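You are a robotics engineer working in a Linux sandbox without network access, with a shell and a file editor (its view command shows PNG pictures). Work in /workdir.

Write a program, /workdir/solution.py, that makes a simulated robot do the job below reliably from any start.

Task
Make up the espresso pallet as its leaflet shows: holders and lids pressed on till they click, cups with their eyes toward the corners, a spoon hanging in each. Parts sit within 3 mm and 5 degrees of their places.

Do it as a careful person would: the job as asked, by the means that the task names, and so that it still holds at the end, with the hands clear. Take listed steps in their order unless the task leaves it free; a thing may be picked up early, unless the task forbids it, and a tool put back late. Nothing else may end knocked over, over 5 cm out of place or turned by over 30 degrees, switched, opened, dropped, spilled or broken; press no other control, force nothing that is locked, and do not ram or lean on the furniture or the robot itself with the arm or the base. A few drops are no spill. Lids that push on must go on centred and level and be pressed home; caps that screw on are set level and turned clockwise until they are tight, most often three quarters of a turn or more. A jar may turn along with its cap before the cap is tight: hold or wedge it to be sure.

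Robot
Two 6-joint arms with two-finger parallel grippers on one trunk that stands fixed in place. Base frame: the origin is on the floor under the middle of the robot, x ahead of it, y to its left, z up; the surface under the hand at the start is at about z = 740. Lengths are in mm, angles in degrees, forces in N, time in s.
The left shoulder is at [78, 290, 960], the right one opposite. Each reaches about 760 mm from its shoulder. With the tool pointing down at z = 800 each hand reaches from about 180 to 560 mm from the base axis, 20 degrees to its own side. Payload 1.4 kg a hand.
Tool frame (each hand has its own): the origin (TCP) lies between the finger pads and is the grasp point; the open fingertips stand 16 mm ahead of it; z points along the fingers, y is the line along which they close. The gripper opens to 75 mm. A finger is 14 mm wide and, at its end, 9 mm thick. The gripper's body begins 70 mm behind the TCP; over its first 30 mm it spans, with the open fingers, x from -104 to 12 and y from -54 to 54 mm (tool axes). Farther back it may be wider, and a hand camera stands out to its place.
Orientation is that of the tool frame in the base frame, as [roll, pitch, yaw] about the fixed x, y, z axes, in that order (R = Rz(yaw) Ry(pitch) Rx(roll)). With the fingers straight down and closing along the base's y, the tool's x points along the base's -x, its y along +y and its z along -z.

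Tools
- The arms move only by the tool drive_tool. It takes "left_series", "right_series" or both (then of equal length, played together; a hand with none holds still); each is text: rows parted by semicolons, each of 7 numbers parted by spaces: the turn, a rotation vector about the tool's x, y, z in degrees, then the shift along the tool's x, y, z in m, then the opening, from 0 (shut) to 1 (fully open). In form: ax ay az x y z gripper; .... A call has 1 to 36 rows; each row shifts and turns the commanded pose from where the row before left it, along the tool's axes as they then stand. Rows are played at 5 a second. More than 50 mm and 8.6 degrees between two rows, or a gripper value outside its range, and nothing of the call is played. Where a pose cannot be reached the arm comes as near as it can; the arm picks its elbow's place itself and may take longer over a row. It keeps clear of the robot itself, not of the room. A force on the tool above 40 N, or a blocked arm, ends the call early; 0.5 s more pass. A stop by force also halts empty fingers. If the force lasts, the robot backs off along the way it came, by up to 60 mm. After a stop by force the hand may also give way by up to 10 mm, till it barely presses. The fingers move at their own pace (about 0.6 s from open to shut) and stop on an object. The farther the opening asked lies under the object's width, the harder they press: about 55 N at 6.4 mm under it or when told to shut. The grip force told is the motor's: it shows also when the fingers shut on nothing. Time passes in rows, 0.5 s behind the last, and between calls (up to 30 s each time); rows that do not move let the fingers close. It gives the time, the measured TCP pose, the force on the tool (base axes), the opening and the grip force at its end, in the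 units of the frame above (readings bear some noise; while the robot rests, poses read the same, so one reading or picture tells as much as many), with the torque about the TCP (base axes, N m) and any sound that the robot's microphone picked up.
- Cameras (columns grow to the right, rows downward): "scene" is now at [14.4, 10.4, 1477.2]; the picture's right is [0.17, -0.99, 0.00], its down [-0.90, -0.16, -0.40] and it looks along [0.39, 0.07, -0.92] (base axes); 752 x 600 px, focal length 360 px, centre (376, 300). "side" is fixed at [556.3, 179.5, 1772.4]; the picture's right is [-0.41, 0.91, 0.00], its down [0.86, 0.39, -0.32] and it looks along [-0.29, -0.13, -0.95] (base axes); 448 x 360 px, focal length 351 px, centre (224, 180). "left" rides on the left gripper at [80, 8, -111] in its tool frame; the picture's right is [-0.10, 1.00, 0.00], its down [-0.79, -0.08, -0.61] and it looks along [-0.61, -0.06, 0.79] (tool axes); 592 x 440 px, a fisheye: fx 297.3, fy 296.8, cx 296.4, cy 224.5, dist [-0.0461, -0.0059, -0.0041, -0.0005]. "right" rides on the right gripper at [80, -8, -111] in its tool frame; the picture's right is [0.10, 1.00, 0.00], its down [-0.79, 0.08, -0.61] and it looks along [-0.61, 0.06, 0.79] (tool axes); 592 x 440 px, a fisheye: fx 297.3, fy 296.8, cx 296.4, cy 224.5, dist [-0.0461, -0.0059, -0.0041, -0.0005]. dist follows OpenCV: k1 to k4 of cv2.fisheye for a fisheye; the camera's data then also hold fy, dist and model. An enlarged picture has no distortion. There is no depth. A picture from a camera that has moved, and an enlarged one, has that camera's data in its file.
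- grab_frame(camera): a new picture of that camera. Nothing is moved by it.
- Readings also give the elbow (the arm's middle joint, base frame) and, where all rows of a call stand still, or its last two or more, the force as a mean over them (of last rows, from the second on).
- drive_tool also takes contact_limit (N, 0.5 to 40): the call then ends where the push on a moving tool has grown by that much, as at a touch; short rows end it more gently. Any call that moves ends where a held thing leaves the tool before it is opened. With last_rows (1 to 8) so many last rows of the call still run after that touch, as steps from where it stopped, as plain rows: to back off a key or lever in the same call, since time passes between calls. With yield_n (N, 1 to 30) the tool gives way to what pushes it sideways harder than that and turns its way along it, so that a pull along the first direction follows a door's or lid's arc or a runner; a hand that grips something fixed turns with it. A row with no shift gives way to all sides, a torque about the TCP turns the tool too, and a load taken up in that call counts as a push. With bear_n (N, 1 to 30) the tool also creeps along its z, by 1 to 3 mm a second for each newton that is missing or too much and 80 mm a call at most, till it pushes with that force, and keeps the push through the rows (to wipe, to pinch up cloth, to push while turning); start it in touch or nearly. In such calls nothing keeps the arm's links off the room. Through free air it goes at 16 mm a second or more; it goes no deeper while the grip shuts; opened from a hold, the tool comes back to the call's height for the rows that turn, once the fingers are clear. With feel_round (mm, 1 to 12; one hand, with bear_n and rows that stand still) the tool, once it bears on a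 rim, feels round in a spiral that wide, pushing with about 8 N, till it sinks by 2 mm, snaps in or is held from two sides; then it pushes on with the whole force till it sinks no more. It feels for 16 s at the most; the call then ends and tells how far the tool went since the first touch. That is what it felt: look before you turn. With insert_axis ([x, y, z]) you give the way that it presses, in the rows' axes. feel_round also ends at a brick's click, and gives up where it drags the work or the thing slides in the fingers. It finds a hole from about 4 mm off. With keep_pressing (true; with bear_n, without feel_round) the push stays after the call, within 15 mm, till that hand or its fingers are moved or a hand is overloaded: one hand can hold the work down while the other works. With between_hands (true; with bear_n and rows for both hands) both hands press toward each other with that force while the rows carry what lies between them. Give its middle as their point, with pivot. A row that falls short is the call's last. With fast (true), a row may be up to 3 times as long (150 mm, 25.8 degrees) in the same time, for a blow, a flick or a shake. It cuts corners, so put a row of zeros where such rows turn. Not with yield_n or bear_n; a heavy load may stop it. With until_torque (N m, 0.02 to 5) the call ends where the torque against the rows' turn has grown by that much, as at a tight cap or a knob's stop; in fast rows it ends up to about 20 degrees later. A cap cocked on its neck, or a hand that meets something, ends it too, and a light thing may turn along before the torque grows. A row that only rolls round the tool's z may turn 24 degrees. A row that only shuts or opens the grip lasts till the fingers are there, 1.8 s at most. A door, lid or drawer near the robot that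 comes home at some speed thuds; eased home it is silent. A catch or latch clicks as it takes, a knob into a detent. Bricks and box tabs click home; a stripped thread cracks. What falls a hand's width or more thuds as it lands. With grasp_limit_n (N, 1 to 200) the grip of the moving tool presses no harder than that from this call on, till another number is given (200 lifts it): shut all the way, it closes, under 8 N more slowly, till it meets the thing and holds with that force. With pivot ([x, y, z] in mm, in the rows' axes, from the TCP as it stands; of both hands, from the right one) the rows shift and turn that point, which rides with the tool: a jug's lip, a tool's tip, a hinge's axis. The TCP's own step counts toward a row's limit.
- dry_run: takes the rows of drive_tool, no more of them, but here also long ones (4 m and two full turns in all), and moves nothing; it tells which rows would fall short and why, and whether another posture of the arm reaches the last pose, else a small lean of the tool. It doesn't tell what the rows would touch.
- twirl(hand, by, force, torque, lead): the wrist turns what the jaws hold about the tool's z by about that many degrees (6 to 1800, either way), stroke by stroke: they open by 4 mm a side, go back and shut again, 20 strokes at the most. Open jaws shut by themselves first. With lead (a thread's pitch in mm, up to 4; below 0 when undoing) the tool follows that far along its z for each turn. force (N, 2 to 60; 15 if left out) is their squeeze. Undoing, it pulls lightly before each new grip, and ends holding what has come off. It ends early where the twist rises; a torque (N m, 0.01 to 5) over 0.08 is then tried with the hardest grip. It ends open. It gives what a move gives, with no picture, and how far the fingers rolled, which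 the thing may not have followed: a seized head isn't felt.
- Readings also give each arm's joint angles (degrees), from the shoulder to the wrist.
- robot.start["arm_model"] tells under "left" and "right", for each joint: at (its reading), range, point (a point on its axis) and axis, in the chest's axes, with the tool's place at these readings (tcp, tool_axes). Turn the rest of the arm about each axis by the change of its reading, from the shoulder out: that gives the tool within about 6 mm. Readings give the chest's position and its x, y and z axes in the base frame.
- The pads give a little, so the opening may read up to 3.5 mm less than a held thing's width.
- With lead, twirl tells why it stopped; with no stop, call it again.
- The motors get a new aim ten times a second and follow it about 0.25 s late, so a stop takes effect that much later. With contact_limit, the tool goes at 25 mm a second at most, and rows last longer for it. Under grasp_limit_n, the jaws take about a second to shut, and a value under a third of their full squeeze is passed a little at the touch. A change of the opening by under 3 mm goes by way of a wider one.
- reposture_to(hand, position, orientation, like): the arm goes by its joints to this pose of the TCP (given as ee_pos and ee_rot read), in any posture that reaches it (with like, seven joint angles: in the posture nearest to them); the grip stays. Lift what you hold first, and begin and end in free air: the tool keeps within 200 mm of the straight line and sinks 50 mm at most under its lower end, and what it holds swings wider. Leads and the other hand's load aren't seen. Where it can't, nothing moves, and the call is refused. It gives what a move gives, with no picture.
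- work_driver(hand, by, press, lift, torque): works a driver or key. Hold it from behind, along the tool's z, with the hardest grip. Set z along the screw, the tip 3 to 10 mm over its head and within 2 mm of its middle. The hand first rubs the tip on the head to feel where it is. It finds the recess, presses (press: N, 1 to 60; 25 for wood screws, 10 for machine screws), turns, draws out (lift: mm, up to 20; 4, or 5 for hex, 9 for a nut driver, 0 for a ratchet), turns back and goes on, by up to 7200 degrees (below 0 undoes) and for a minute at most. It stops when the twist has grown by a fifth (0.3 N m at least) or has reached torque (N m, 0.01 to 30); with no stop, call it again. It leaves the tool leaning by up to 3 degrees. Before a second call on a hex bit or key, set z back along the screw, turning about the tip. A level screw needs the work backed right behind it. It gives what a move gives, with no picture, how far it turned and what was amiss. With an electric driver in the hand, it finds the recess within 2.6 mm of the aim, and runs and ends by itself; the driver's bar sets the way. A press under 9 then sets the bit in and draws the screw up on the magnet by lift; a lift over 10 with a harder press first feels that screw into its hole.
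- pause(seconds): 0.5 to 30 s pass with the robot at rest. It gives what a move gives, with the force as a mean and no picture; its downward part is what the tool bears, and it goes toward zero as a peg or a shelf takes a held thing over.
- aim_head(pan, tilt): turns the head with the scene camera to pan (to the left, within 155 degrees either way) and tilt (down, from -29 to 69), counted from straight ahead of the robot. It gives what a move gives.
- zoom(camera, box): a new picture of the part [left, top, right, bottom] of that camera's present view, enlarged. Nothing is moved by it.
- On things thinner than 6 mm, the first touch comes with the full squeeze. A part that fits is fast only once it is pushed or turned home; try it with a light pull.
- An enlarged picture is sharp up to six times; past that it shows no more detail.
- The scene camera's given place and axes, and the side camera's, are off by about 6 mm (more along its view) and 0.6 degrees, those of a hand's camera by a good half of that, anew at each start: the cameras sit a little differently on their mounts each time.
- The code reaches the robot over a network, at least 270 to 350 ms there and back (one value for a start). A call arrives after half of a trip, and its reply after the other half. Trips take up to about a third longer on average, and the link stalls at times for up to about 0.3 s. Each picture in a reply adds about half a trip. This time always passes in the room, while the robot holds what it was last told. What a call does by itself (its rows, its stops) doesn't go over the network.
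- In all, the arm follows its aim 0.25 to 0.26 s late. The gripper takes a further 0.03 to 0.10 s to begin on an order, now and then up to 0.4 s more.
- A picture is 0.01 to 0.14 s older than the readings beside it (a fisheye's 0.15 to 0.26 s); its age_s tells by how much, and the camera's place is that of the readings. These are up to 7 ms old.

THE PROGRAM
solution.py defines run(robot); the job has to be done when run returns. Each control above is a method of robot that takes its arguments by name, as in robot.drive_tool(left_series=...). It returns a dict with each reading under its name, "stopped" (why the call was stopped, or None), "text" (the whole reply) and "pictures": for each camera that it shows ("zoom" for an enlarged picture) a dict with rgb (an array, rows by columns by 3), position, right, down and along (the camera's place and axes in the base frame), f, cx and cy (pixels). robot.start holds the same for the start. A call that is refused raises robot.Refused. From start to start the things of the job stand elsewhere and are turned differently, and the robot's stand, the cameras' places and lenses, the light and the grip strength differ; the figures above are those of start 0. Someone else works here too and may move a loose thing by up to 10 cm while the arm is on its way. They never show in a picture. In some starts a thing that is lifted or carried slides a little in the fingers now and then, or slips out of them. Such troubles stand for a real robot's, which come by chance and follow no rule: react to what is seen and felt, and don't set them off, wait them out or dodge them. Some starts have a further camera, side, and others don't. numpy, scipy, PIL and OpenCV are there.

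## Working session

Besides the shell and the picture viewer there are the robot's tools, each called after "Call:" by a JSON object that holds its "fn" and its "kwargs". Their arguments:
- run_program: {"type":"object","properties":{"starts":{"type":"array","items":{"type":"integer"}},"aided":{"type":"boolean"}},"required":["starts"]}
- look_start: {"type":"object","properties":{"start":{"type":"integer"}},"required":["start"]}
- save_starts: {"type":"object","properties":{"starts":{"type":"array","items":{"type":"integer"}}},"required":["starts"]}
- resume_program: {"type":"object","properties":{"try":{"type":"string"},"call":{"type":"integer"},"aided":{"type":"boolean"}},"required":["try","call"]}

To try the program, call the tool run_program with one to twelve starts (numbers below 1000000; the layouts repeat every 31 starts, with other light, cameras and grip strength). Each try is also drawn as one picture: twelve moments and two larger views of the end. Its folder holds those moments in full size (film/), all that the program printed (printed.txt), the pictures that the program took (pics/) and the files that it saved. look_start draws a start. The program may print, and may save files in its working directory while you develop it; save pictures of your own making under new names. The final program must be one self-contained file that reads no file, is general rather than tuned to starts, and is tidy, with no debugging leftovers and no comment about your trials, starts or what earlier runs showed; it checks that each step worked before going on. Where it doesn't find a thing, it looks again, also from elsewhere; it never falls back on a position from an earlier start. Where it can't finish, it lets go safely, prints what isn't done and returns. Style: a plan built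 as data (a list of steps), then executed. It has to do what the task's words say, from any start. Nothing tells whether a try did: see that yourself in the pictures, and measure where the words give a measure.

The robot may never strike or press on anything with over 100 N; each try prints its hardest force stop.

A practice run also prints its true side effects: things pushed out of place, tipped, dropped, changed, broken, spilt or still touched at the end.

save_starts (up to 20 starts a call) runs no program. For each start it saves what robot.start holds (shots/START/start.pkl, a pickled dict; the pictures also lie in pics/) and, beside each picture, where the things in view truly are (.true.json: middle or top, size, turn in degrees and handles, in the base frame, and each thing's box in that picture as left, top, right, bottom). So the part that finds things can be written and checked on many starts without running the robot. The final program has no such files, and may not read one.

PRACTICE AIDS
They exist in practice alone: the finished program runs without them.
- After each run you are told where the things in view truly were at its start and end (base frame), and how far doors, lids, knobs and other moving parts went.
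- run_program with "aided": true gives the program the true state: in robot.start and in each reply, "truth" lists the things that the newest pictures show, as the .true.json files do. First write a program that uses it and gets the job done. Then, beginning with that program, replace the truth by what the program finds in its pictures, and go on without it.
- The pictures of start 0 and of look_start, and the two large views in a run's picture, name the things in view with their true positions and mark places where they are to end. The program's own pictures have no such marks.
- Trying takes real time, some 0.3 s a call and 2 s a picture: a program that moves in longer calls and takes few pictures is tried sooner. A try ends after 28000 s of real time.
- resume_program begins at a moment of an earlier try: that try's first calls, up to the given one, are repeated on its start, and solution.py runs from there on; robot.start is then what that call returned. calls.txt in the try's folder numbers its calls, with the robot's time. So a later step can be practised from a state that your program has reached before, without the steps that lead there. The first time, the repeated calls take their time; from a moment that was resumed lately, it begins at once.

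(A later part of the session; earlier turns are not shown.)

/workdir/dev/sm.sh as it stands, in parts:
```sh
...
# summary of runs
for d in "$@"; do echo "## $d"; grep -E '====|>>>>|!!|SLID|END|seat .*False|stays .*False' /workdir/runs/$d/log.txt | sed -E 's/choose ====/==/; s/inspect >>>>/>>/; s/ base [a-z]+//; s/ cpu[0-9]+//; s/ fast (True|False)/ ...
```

Call:
{"fn": "run_program", "kwargs": {"starts": [31,36,2,11], "aided": true}}

```text
start 31: the program ran to its end; ended at 3003 s after 1372 calls; force stops 0; side effects: none; picture: runs/019_start31/film.png
truly, at the start (base frame, mm): pallet plate middle [235.0, 50.0, 756.0], turned -85.0 degrees; espresso cup middle [212.0, 211.0, 779.0], turned 21.0 degrees; mocha spoon middle [488.0, -71.0, 789.0], turned 170.0 degrees; espresso cup middle [242.0, 318.0, 779.0], turned -113.0 degrees; mocha spoon middle [481.0, -108.0, 789.0], turned 170.0 degrees; espresso cup middle [312.0, 217.0, 779.0], turned -64.0 degrees; mocha spoon middle [474.0, -146.0, 789.0], turned 170.0 degrees; espresso cup middle [433.0, 369.0, 779.0], turned -88.0 degrees; mocha spoon middle [467.0, -183.0, 789.0], turned 170.0 degrees; cup holder middle [217.0, -129.0, 752.0], turned -65.0 degrees; espresso lid middle [517.0, 325.0, 748.0], turned -93.0 degrees; cup holder middle [202.0, -234.0, 752.0], turned 125.0 degrees; espresso lid middle [331.0, 313.0, 748.0], turned 75.0 degrees; cup holder middle [361.0, -155.0, 752.0], turned 107.0 degrees; espresso lid middle [463.0, 123.0, 748.0], turned -152.0 degrees; cup holder middle [396.0, -278.0, 752.0], turned -117.0 degrees
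truly, at the end (base frame, mm): pallet plate middle [270.0, 49.0, 756.0], turned -82.0 degrees; espresso cup middle [324.0, 8.0, 811.0], turned -38.0 degrees; mocha spoon middle [486.0, 78.0, 743.0], turned -13.0 degrees; espresso cup middle [229.0, -7.0, 811.0], turned -127.0 degrees; mocha spoon middle [386.0, -72.0, 743.0], turned 180.0 degrees; espresso cup middle [422.0, 141.0, 784.0], turned 159.0 degrees; mocha spoon middle [161.0, 220.0, 743.0], turned -4.0 degrees; espresso cup middle [216.0, 92.0, 811.0], turned 135.0 degrees; mocha spoon middle [353.0, 216.0, 743.0], turned 105.0 degrees; cup holder middle [233.0, 1.0, 780.0], turned -82.0 degrees; espresso lid middle [317.0, 13.0, 847.0], turned -37.0 degrees; cup holder middle [222.0, 86.0, 780.0], turned 97.0 degrees; espresso lid middle [222.0, 87.0, 847.0], turned 135.0 degrees; cup holder middle [307.0, 97.0, 780.0], turned 96.0 degrees; espresso lid middle [234.0, 0.0, 847.0], turned -127.0 degrees; cup holder middle [318.0, 12.0, 780.0], turned -86.0 degrees
[208] Trouble with the holder at corner 4: the holder does not go home.
[331] Trouble with the holder at corner 3: the holder does not go home.
[345] Trouble with the holder at corner 3: the right arm was stopped: out of reach.
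[422] Trouble with the holder at corner 3: the holder does not go home.
[907] Trouble with the spoon at corner 1: the spoon has left the fingers.
[977] Trouble with the spoon at corner 1: the plate is not where it was.
[1033] Trouble with the spoon at corner 1: the left arm was stopped: stopped in row 20 (left hand): the held thing left the tool; the commanded pose is now the measured one.
[1080] Trouble with the spoon at corner 1: the cup is not as it was.
[1151] Trouble with the spoon at corner 1: the spoon does not come out of the cup.
[1199] Trouble with the spoon at corner 1: the cup is not as it was.
[1278] Trouble with the spoon at corner 1: the cup is not as it was.
[1357] Trouble with the spoon at corner 1: the cup is not as it was.
[1372] s_time()>1100: raise RuntimeError('dev limit')
                                                         ^^^^^^^^^^^^^^^^^^^^^^^^^^^^^^^
RuntimeError: dev limit

start 36: the program ran to its end; ended at 1423 s after 727 calls; force stops 0; side effects: none; picture: runs/019_start36/film.png
truly, at the start (base frame, mm): pallet plate middle [442.0, -3.0, 756.0], turned -135.0 degrees; espresso cup middle [489.0, 141.0, 779.0], turned 149.0 degrees; mocha spoon middle [502.0, -253.0, 789.0], turned 118.0 degrees; espresso cup middle [560.0, 234.0, 779.0], turned 153.0 degrees; mocha spoon middle [468.0, -271.0, 789.0], turned 118.0 degrees; espresso cup middle [587.0, 61.0, 779.0], turned -121.0 degrees; mocha spoon middle [435.0, -288.0, 789.0], turned 118.0 degrees; espresso cup middle [631.0, 167.0, 779.0], turned -73.0 degrees; mocha spoon middle [401.0, -306.0, 789.0], turned 118.0 degrees; cup holder middle [248.0, -47.0, 752.0], turned 18.0 degrees; espresso lid middle [709.0, 80.0, 748.0], turned 126.0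 degrees; cup holder middle [241.0, -209.0, 752.0], turned -124.0 degrees; espresso lid middle [669.0, -17.0, 748.0], turned 5.0 degrees; cup holder middle [351.0, -119.0, 752.0], turned -55.0 degrees; espresso lid middle [615.0, -105.0, 748.0], turned 84.0 degrees; cup holder middle [293.0, -337.0, 752.0], turned -141.0 degrees
truly, at the end (base frame, mm): pallet plate middle [442.0, -4.0, 756.0], turned -135.0 degrees; espresso cup middle [374.0, -4.0, 811.0], turned -179.0 degrees; mocha spoon middle [502.0, -253.0, 789.0], turned 118.0 degrees; espresso cup middle [443.0, 66.0, 811.0], turned 91.0 degrees; mocha spoon middle [468.0, -271.0, 789.0], turned 118.0 degrees; espresso cup middle [444.0, -73.0, 811.0], turned -91.0 degrees; mocha spoon middle [435.0, -288.0, 789.0], turned 118.0 degrees; espresso cup middle [523.0, -2.0, 800.0], turned 16.0 degrees; mocha spoon middle [401.0, -305.0, 789.0], turned 116.0 degrees; cup holder middle [442.0, 57.0, 779.0], turned 45.0 degrees; espresso lid middle [444.0, -65.0, 847.0], turned -92.0 degrees; cup holder middle [381.0, -5.0, 780.0], turned -45.0 degrees; espresso lid middle [359.0, -200.0, 748.0], turned 8.0 degrees; cup holder middle [503.0, -3.0, 779.0], turned -44.0 degrees; espresso lid middle [443.0, 58.0, 847.0], turned 90.0 degrees; cup holder middle [442.0, -65.0, 780.0], turned 46.0 degrees
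[430] Trouble with the lid at corner 2: the cup is not as it was.
[575] Trouble with the lid at corner 1: the plate is not where it was.
[636] Trouble with the lid at corner 1: something has been moved.
[658] Trouble with the lid at corner 1: the cup is not as it was.
[684] Trouble with the lid at corner 1: the cup is not as it was.
[711] Trouble with the lid at corner 1: the cup is not as it was.
[724] Stopped: the lid at corner 1 could not be placed.
[726] Not done: the lid at corner 1 is not in place; the spoon at corner 1 is not in place; the spoon at corner 2 is not in place; the spoon at corner 3 is not in place; the sp

start 2: the program ran to its end; ended at 3005 s after 1545 calls; force stops 0; side effects: none; picture: runs/019_start2/film.png
truly, at the start (base frame, mm): pallet plate middle [415.0, 110.0, 756.0], turned -90.0 degrees; espresso cup middle [366.0, 248.0, 779.0], turned -176.0 degrees; mocha spoon middle [597.0, -26.0, 789.0], turned -178.0 degrees; espresso cup middle [334.0, 343.0, 779.0], turned 101.0 degrees; mocha spoon middle [598.0, -64.0, 789.0], turned -178.0 degrees; espresso cup middle [479.0, 242.0, 779.0], turned 178.0 degrees; mocha spoon middle [599.0, -102.0, 789.0], turned -178.0 degrees; espresso cup middle [442.0, 343.0, 779.0], turned -63.0 degrees; mocha spoon middle [600.0, -140.0, 789.0], turned -178.0 degrees; cup holder middle [361.0, -45.0, 752.0], turned -59.0 degrees; espresso lid middle [574.0, 361.0, 748.0], turned -32.0 degrees; cup holder middle [378.0, -159.0, 752.0], turned 169.0 degrees; espresso lid middle [583.0, 262.0, 748.0], turned 51.0 degrees; cup holder middle [481.0, -84.0, 752.0], turned -32.0 degrees; espresso lid middle [612.0, 162.0, 748.0], turned 120.0 degrees; cup holder middle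 [573.0, -240.0, 752.0], turned -15.0 degrees
truly, at the end (base frame, mm): pallet plate middle [415.0, 111.0, 756.0], turned -90.0 degrees; espresso cup middle [366.0, 61.0, 811.0], turned -135.0 degrees; mocha spoon middle [386.0, -113.0, 743.0], turned -52.0 degrees; espresso cup middle [367.0, 159.0, 811.0], turned 138.0 degrees; mocha spoon middle [486.0, 40.0, 823.0], turned -47.0 degrees; espresso cup middle [462.0, 160.0, 811.0], turned 47.0 degrees; mocha spoon middle [473.0, -77.0, 741.0], turned -8.0 degrees; espresso cup middle [464.0, 61.0, 811.0], turned -45.0 degrees; mocha spoon middle [344.0, 179.0, 824.0], turned 138.0 degrees; cup holder middle [458.0, 153.0, 780.0], turned 0.0 degrees; espresso lid middle [372.0, 67.0, 847.0], turned -136.0 degrees; cup holder middle [458.0, 67.0, 780.0], turned -180.0 degrees; espresso lid middle [373.0, 153.0, 847.0], turned 138.0 degrees; cup holder middle [372.0, 154.0, 780.0], turned -90.0 degrees; espresso lid middle [457.0, 154.0, 847.0], turned 46.0 degrees; cup holder middle [372.0, 68.0, 780.0], turned -13.0 degrees
[462] Trouble with the spoon at corner 2: the plate is not where it was.
[542] Trouble with the spoon at corner 2: the plate is not where it was.
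[650] Trouble with the spoon at corner 2: the plate is not where it was.
[801] Trouble with the spoon at corner 1: the cup is not as it was.
[1005] Trouble with the spoon at corner 4: the right arm was stopped: stopped in row 26 (right hand): the held thing left the tool; the commanded pose is now the measured one.
[1545] s_time()>1100: raise RuntimeError('dev limit')
                                                         ^^^^^^^^^^^^^^^^^^^^^^^^^^^^^^^
RuntimeError: dev limit

start 11: the program ran to its end; ended at 1336 s after 615 calls; force stops 27, the hardest at 56 N; side effects: esp lid4 is still touched; picture: runs/019_start11/film.png
truly, at the start (base frame, mm): pallet plate middle [421.0, 95.0, 756.0], turned -87.0 degrees; espresso cup middle [286.0, 239.0, 779.0], turned -103.0 degrees; mocha spoon middle [574.0, -79.0, 789.0], turned -169.0 degrees; espresso cup middle [369.0, 359.0, 779.0], turned -137.0 degrees; mocha spoon middle [581.0, -116.0, 789.0], turned -169.0 degrees; espresso cup middle [385.0, 247.0, 779.0], turned -42.0 degrees; mocha spoon middle [589.0, -153.0, 789.0], turned -169.0 degrees; espresso cup middle [510.0, 381.0, 779.0], turned -17.0 degrees; mocha spoon middle [596.0, -190.0, 789.0], turned -169.0 degrees; cup holder middle [464.0, -70.0, 752.0], turned 120.0 degrees; espresso lid middle [636.0, 375.0, 748.0], turned 65.0 degrees; cup holder middle [360.0, -82.0, 752.0], turned -50.0 degrees; espresso lid middle [564.0, 269.0, 748.0], turned 40.0 degrees; cup holder middle [355.0, -228.0, 752.0], turned -75.0 degrees; espresso lid middle [616.0, 167.0, 748.0], turned -6.0 degrees; cup holder middle [447.0, -188.0, 752.0], turned -2.0 degrees
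truly, at the end (base frame, mm): pallet plate middle [421.0, 92.0, 756.0], turned -88.0 degrees; espresso cup middle [435.0, 202.0, 775.0], turned 27.0 degrees; mocha spoon middle [574.0, -79.0, 789.0], turned -169.0 degrees; espresso cup middle [-144.0, 376.0, 21.0], turned 55.0 degrees; mocha spoon middle [581.0, -116.0, 789.0], turned -169.0 degrees; espresso cup middle [514.0, 237.0, 784.0], turned -52.0 degrees; mocha spoon middle [589.0, -153.0, 789.0], turned -169.0 degrees; espresso cup middle [427.0, 265.0, 782.0], turned -76.0 degrees; mocha spoon middle [596.0, -190.0, 789.0], turned -169.0 degrees; cup holder middle [463.0, 136.0, 780.0], turned -176.0 degrees; espresso lid middle [406.0, 225.0, 769.0], turned 27.0 degrees; cup holder middle [466.0, 50.0, 779.0], turned 2.0 degrees; espresso lid middle [-176.0, 393.0, 30.0], turned 55.0 degrees; cup holder middle [407.0, 78.0, 779.0], turned 41.0 degrees; espresso lid middle [508.0, 244.0, 748.0], turned -51.0 degrees; cup holder middle [377.0, 134.0, 779.0], turned 44.0 degrees
[509] Trouble with the lid at corner 2: the cup is not as it was.
[520] Trouble with the lid at corner 2: the left arm was stopped: stopped in row 8 (left hand): the force on the tool passed its limit at 44 N (the readings are from after the 
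[532] Trouble with the lid at corner 2: the left arm was stopped: stopped in row 11 (left hand): the force on the tool passed its limit at 53 N (the readings are from after the
[546] Trouble with the lid at corner 2: the left arm was stopped: stopped in row 32 (left hand): the force on the tool passed its limit at 49 N (the readings are from after the
[559] Trouble with the lid at corner 2: the left arm was stopped: stopped in row 12 (left hand): the force on the tool passed its limit at 44 N (the readings are from after the
[570] Trouble with the lid at corner 2: the left arm was stopped: stopped in row 8 (left hand): the force on the tool passed its limit at 40 N (the readings are from after the 
[581] Trouble with the lid at corner 2: the left arm was stopped: stopped in row 36 (left hand): the force on the tool passed its limit at 56 N (the readings are from after the
[592] Trouble with the lid at corner 2: the left arm was stopped: stopped in row 30 (left hand): the force on the tool passed its limit at 40 N (the readings are from after the
[602] Stopped: the left arm was stopped: stopped in row 30 (left hand): the force on the tool passed its limit at 40 N (the readings are from after the stop); the commanded pos
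[613] The left arm could not be taken away: the left arm was stopped: stopped in row 36 (left hand): the force on the tool passed its limit at 48 N (the readings are from after
[614] Not done: the lid at corner 2 has not clicked; the spoon at corner 1 is not in place; the spoon at corner 2 is not in place; the spoon at corner 3 is not in place; the sp
```

```bash
cd /workdir; sed -i 's/choose ====\/==/choose ====\/==/; s/inspect >>>>/(inspect|survey) >>>>/' dev/sm.sh; cat dev/sm.sh; bash dev/sm.sh 019_start11 | cut -c1-200 | head -60
```

```text
#!/bin/bash
# summary of runs
for d in "$@"; do echo "## $d"; grep -E '====|>>>>|!!|SLID|END|seat .*False|stays .*False' /workdir/runs/$d/log.txt | sed -E 's/choose ====/==/; s/(inspect|survey) >>>>/>>/; s/ base [a-z]+//; s/ cpu[0-9]+//; s/ fast (True|False)//; s/Trouble with the//' | grep -vE '>> (holder|lid) None|== .*(holder|cup|lid) .*cost [2-5]\.' | cut -c1-175; done
## 019_start11
[76] >> holder [0. -0. -0. 0.3 -0.1 0.1] az-175 truth [([466.0, 54.0, 780.0], 3.0, 0)] [-87.0] 0.93/184
[101] >> holder [0.1 0.1 0.1 0.1 -0.2 3. ] az155 truth [([462.0, 140.0, 780.0], -174.0, 0)] [-87.0] 0.95/185
[142] >> holder [0.1 -0.1 -0.3 0.1 0.1 0.3] az-140 truth [([380.0, 50.0, 780.0], 3.0, 0)] [-87.0] 0.93/157
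[178] >> holder [0.1 0.3 -0.5 -0.3 0. -0.1] az-149 truth [([375.0, 136.0, 780.0], 3.0, 0)] [-87.0] 0.92/154
[208] >> cup [-0.6 0.6 -0.1 0.4 0.5 -0.1] az-8 truth [([369.0, 140.0, 811.0], 138.0, 0)] [-87.0] 0.93/257
[237] >> cup [1.5 -0.3 1.4 0.3 -0.6 0.1] az-34 truth [([373.0, 42.0, 811.0], -132.0, 0)] [-87.0] 0.90/249
[264] >> cup [-0.9 1. 0.7 0.5 0.7 0.2] az85 truth [([465.0, 146.0, 811.0], 48.0, 0)] [-87.0] 0.86/239
[304] >> cup [-0.5 1.1 1.2 0.1 -0.2 -12.2] az-60 truth [([471.0, 48.0, 811.0], -54.0, 0)] [-87.0] 0.90/243
[304] >> FAULT the cup at corner 2 is turned by 12.2 degrees 
[348] >> cup [-1.2 -0.1 0.7 0.3 -0. 0.4] az-73 truth [([471.0, 50.0, 811.0], -41.0, 0)] [-87.0] 0.89/245
[384] >> lid [-0.2 0.1 0.2 -0.3 0.5 0.1] az76 truth [([375.0, 134.0, 847.0], 138.0, 0)] [-87.0] 0.86/142
[384] == move left lid [636.5 379.5] h0 p38 -> [377. 54. 839.5] H0 drop 0 cost 7.0 t780.3 
[421] >> lid [-0. -0. 0.1 0.4 0. 1.5] az-108 truth [([378.0, 49.0, 847.0], -131.0, 0)] [-87.0] 0.98/163
[459] >> lid [-0.1 0.2 0.6 -0.2 0.4 -0.8] az104 truth [([460.0, 141.0, 847.0], 48.0, 0)] [-87.0] 0.99/165
[492] >> lid [-0.2 0.1 -0. -0. 0.6 -1.2] az127 truth [] [-87.0] 0.82/141
[492] >> FAULT the lid at corner 2 has not clicked 
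[509] !!  lid at corner 2: the cup is not as it was.
[520] !!  lid at corner 2: the left arm was stopped: stopped in row 8 (left hand): the force on the tool passed its limit at 44 N (the readings are from after the stop); the c
[532] !!  lid at corner 2: the left arm was stopped: stopped in row 11 (left hand): the force on the tool passed its limit at 53 N (the readings are from after the stop); the 
[543] sight_load lid w58.2 t7.5 d[-11.2 1.6 -7.2 0.2 -7.4 -0. ] SLID 0.32/28 0.27/16 0.27/16 0.39/52
[546] !!  lid at corner 2: the left arm was stopped: stopped in row 32 (left hand): the force on the tool passed its limit at 49 N (the readings are from after the stop); the 
[559] !!  lid at corner 2: the left arm was stopped: stopped in row 12 (left hand): the force on the tool passed its limit at 44 N (the readings are from after the stop); the 
[570] !!  lid at corner 2: the left arm was stopped: stopped in row 8 (left hand): the force on the tool passed its limit at 40 N (the readings are from after the stop); the c
[581] !!  lid at corner 2: the left arm was stopped: stopped in row 36 (left hand): the force on the tool passed its limit at 56 N (the readings are from after the stop); the 
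[592] !!  lid at corner 2: the left arm was stopped: stopped in row 30 (left hand): the force on the tool passed its limit at 40 N (the readings are from after the stop); the 
[602] !! Stopped: the left arm was stopped: stopped in row 30 (left hand): the force on the tool passed its limit at 40 N (the readings are from after the stop); the commanded
[613] !! The left arm could not be taken away: the left arm was stopped: stopped in row 36 (left hand): the force on the tool passed its limit at 48 N (the readings are from a
[614] !! Not done: the lid at corner 2 has not clicked; the spoon at corner 1 is not in place; the spoon at corner 2 is not in place; the spoon at corner 3 is not in place; th
[615] END t 1335.4 cpu 228.418705154
```

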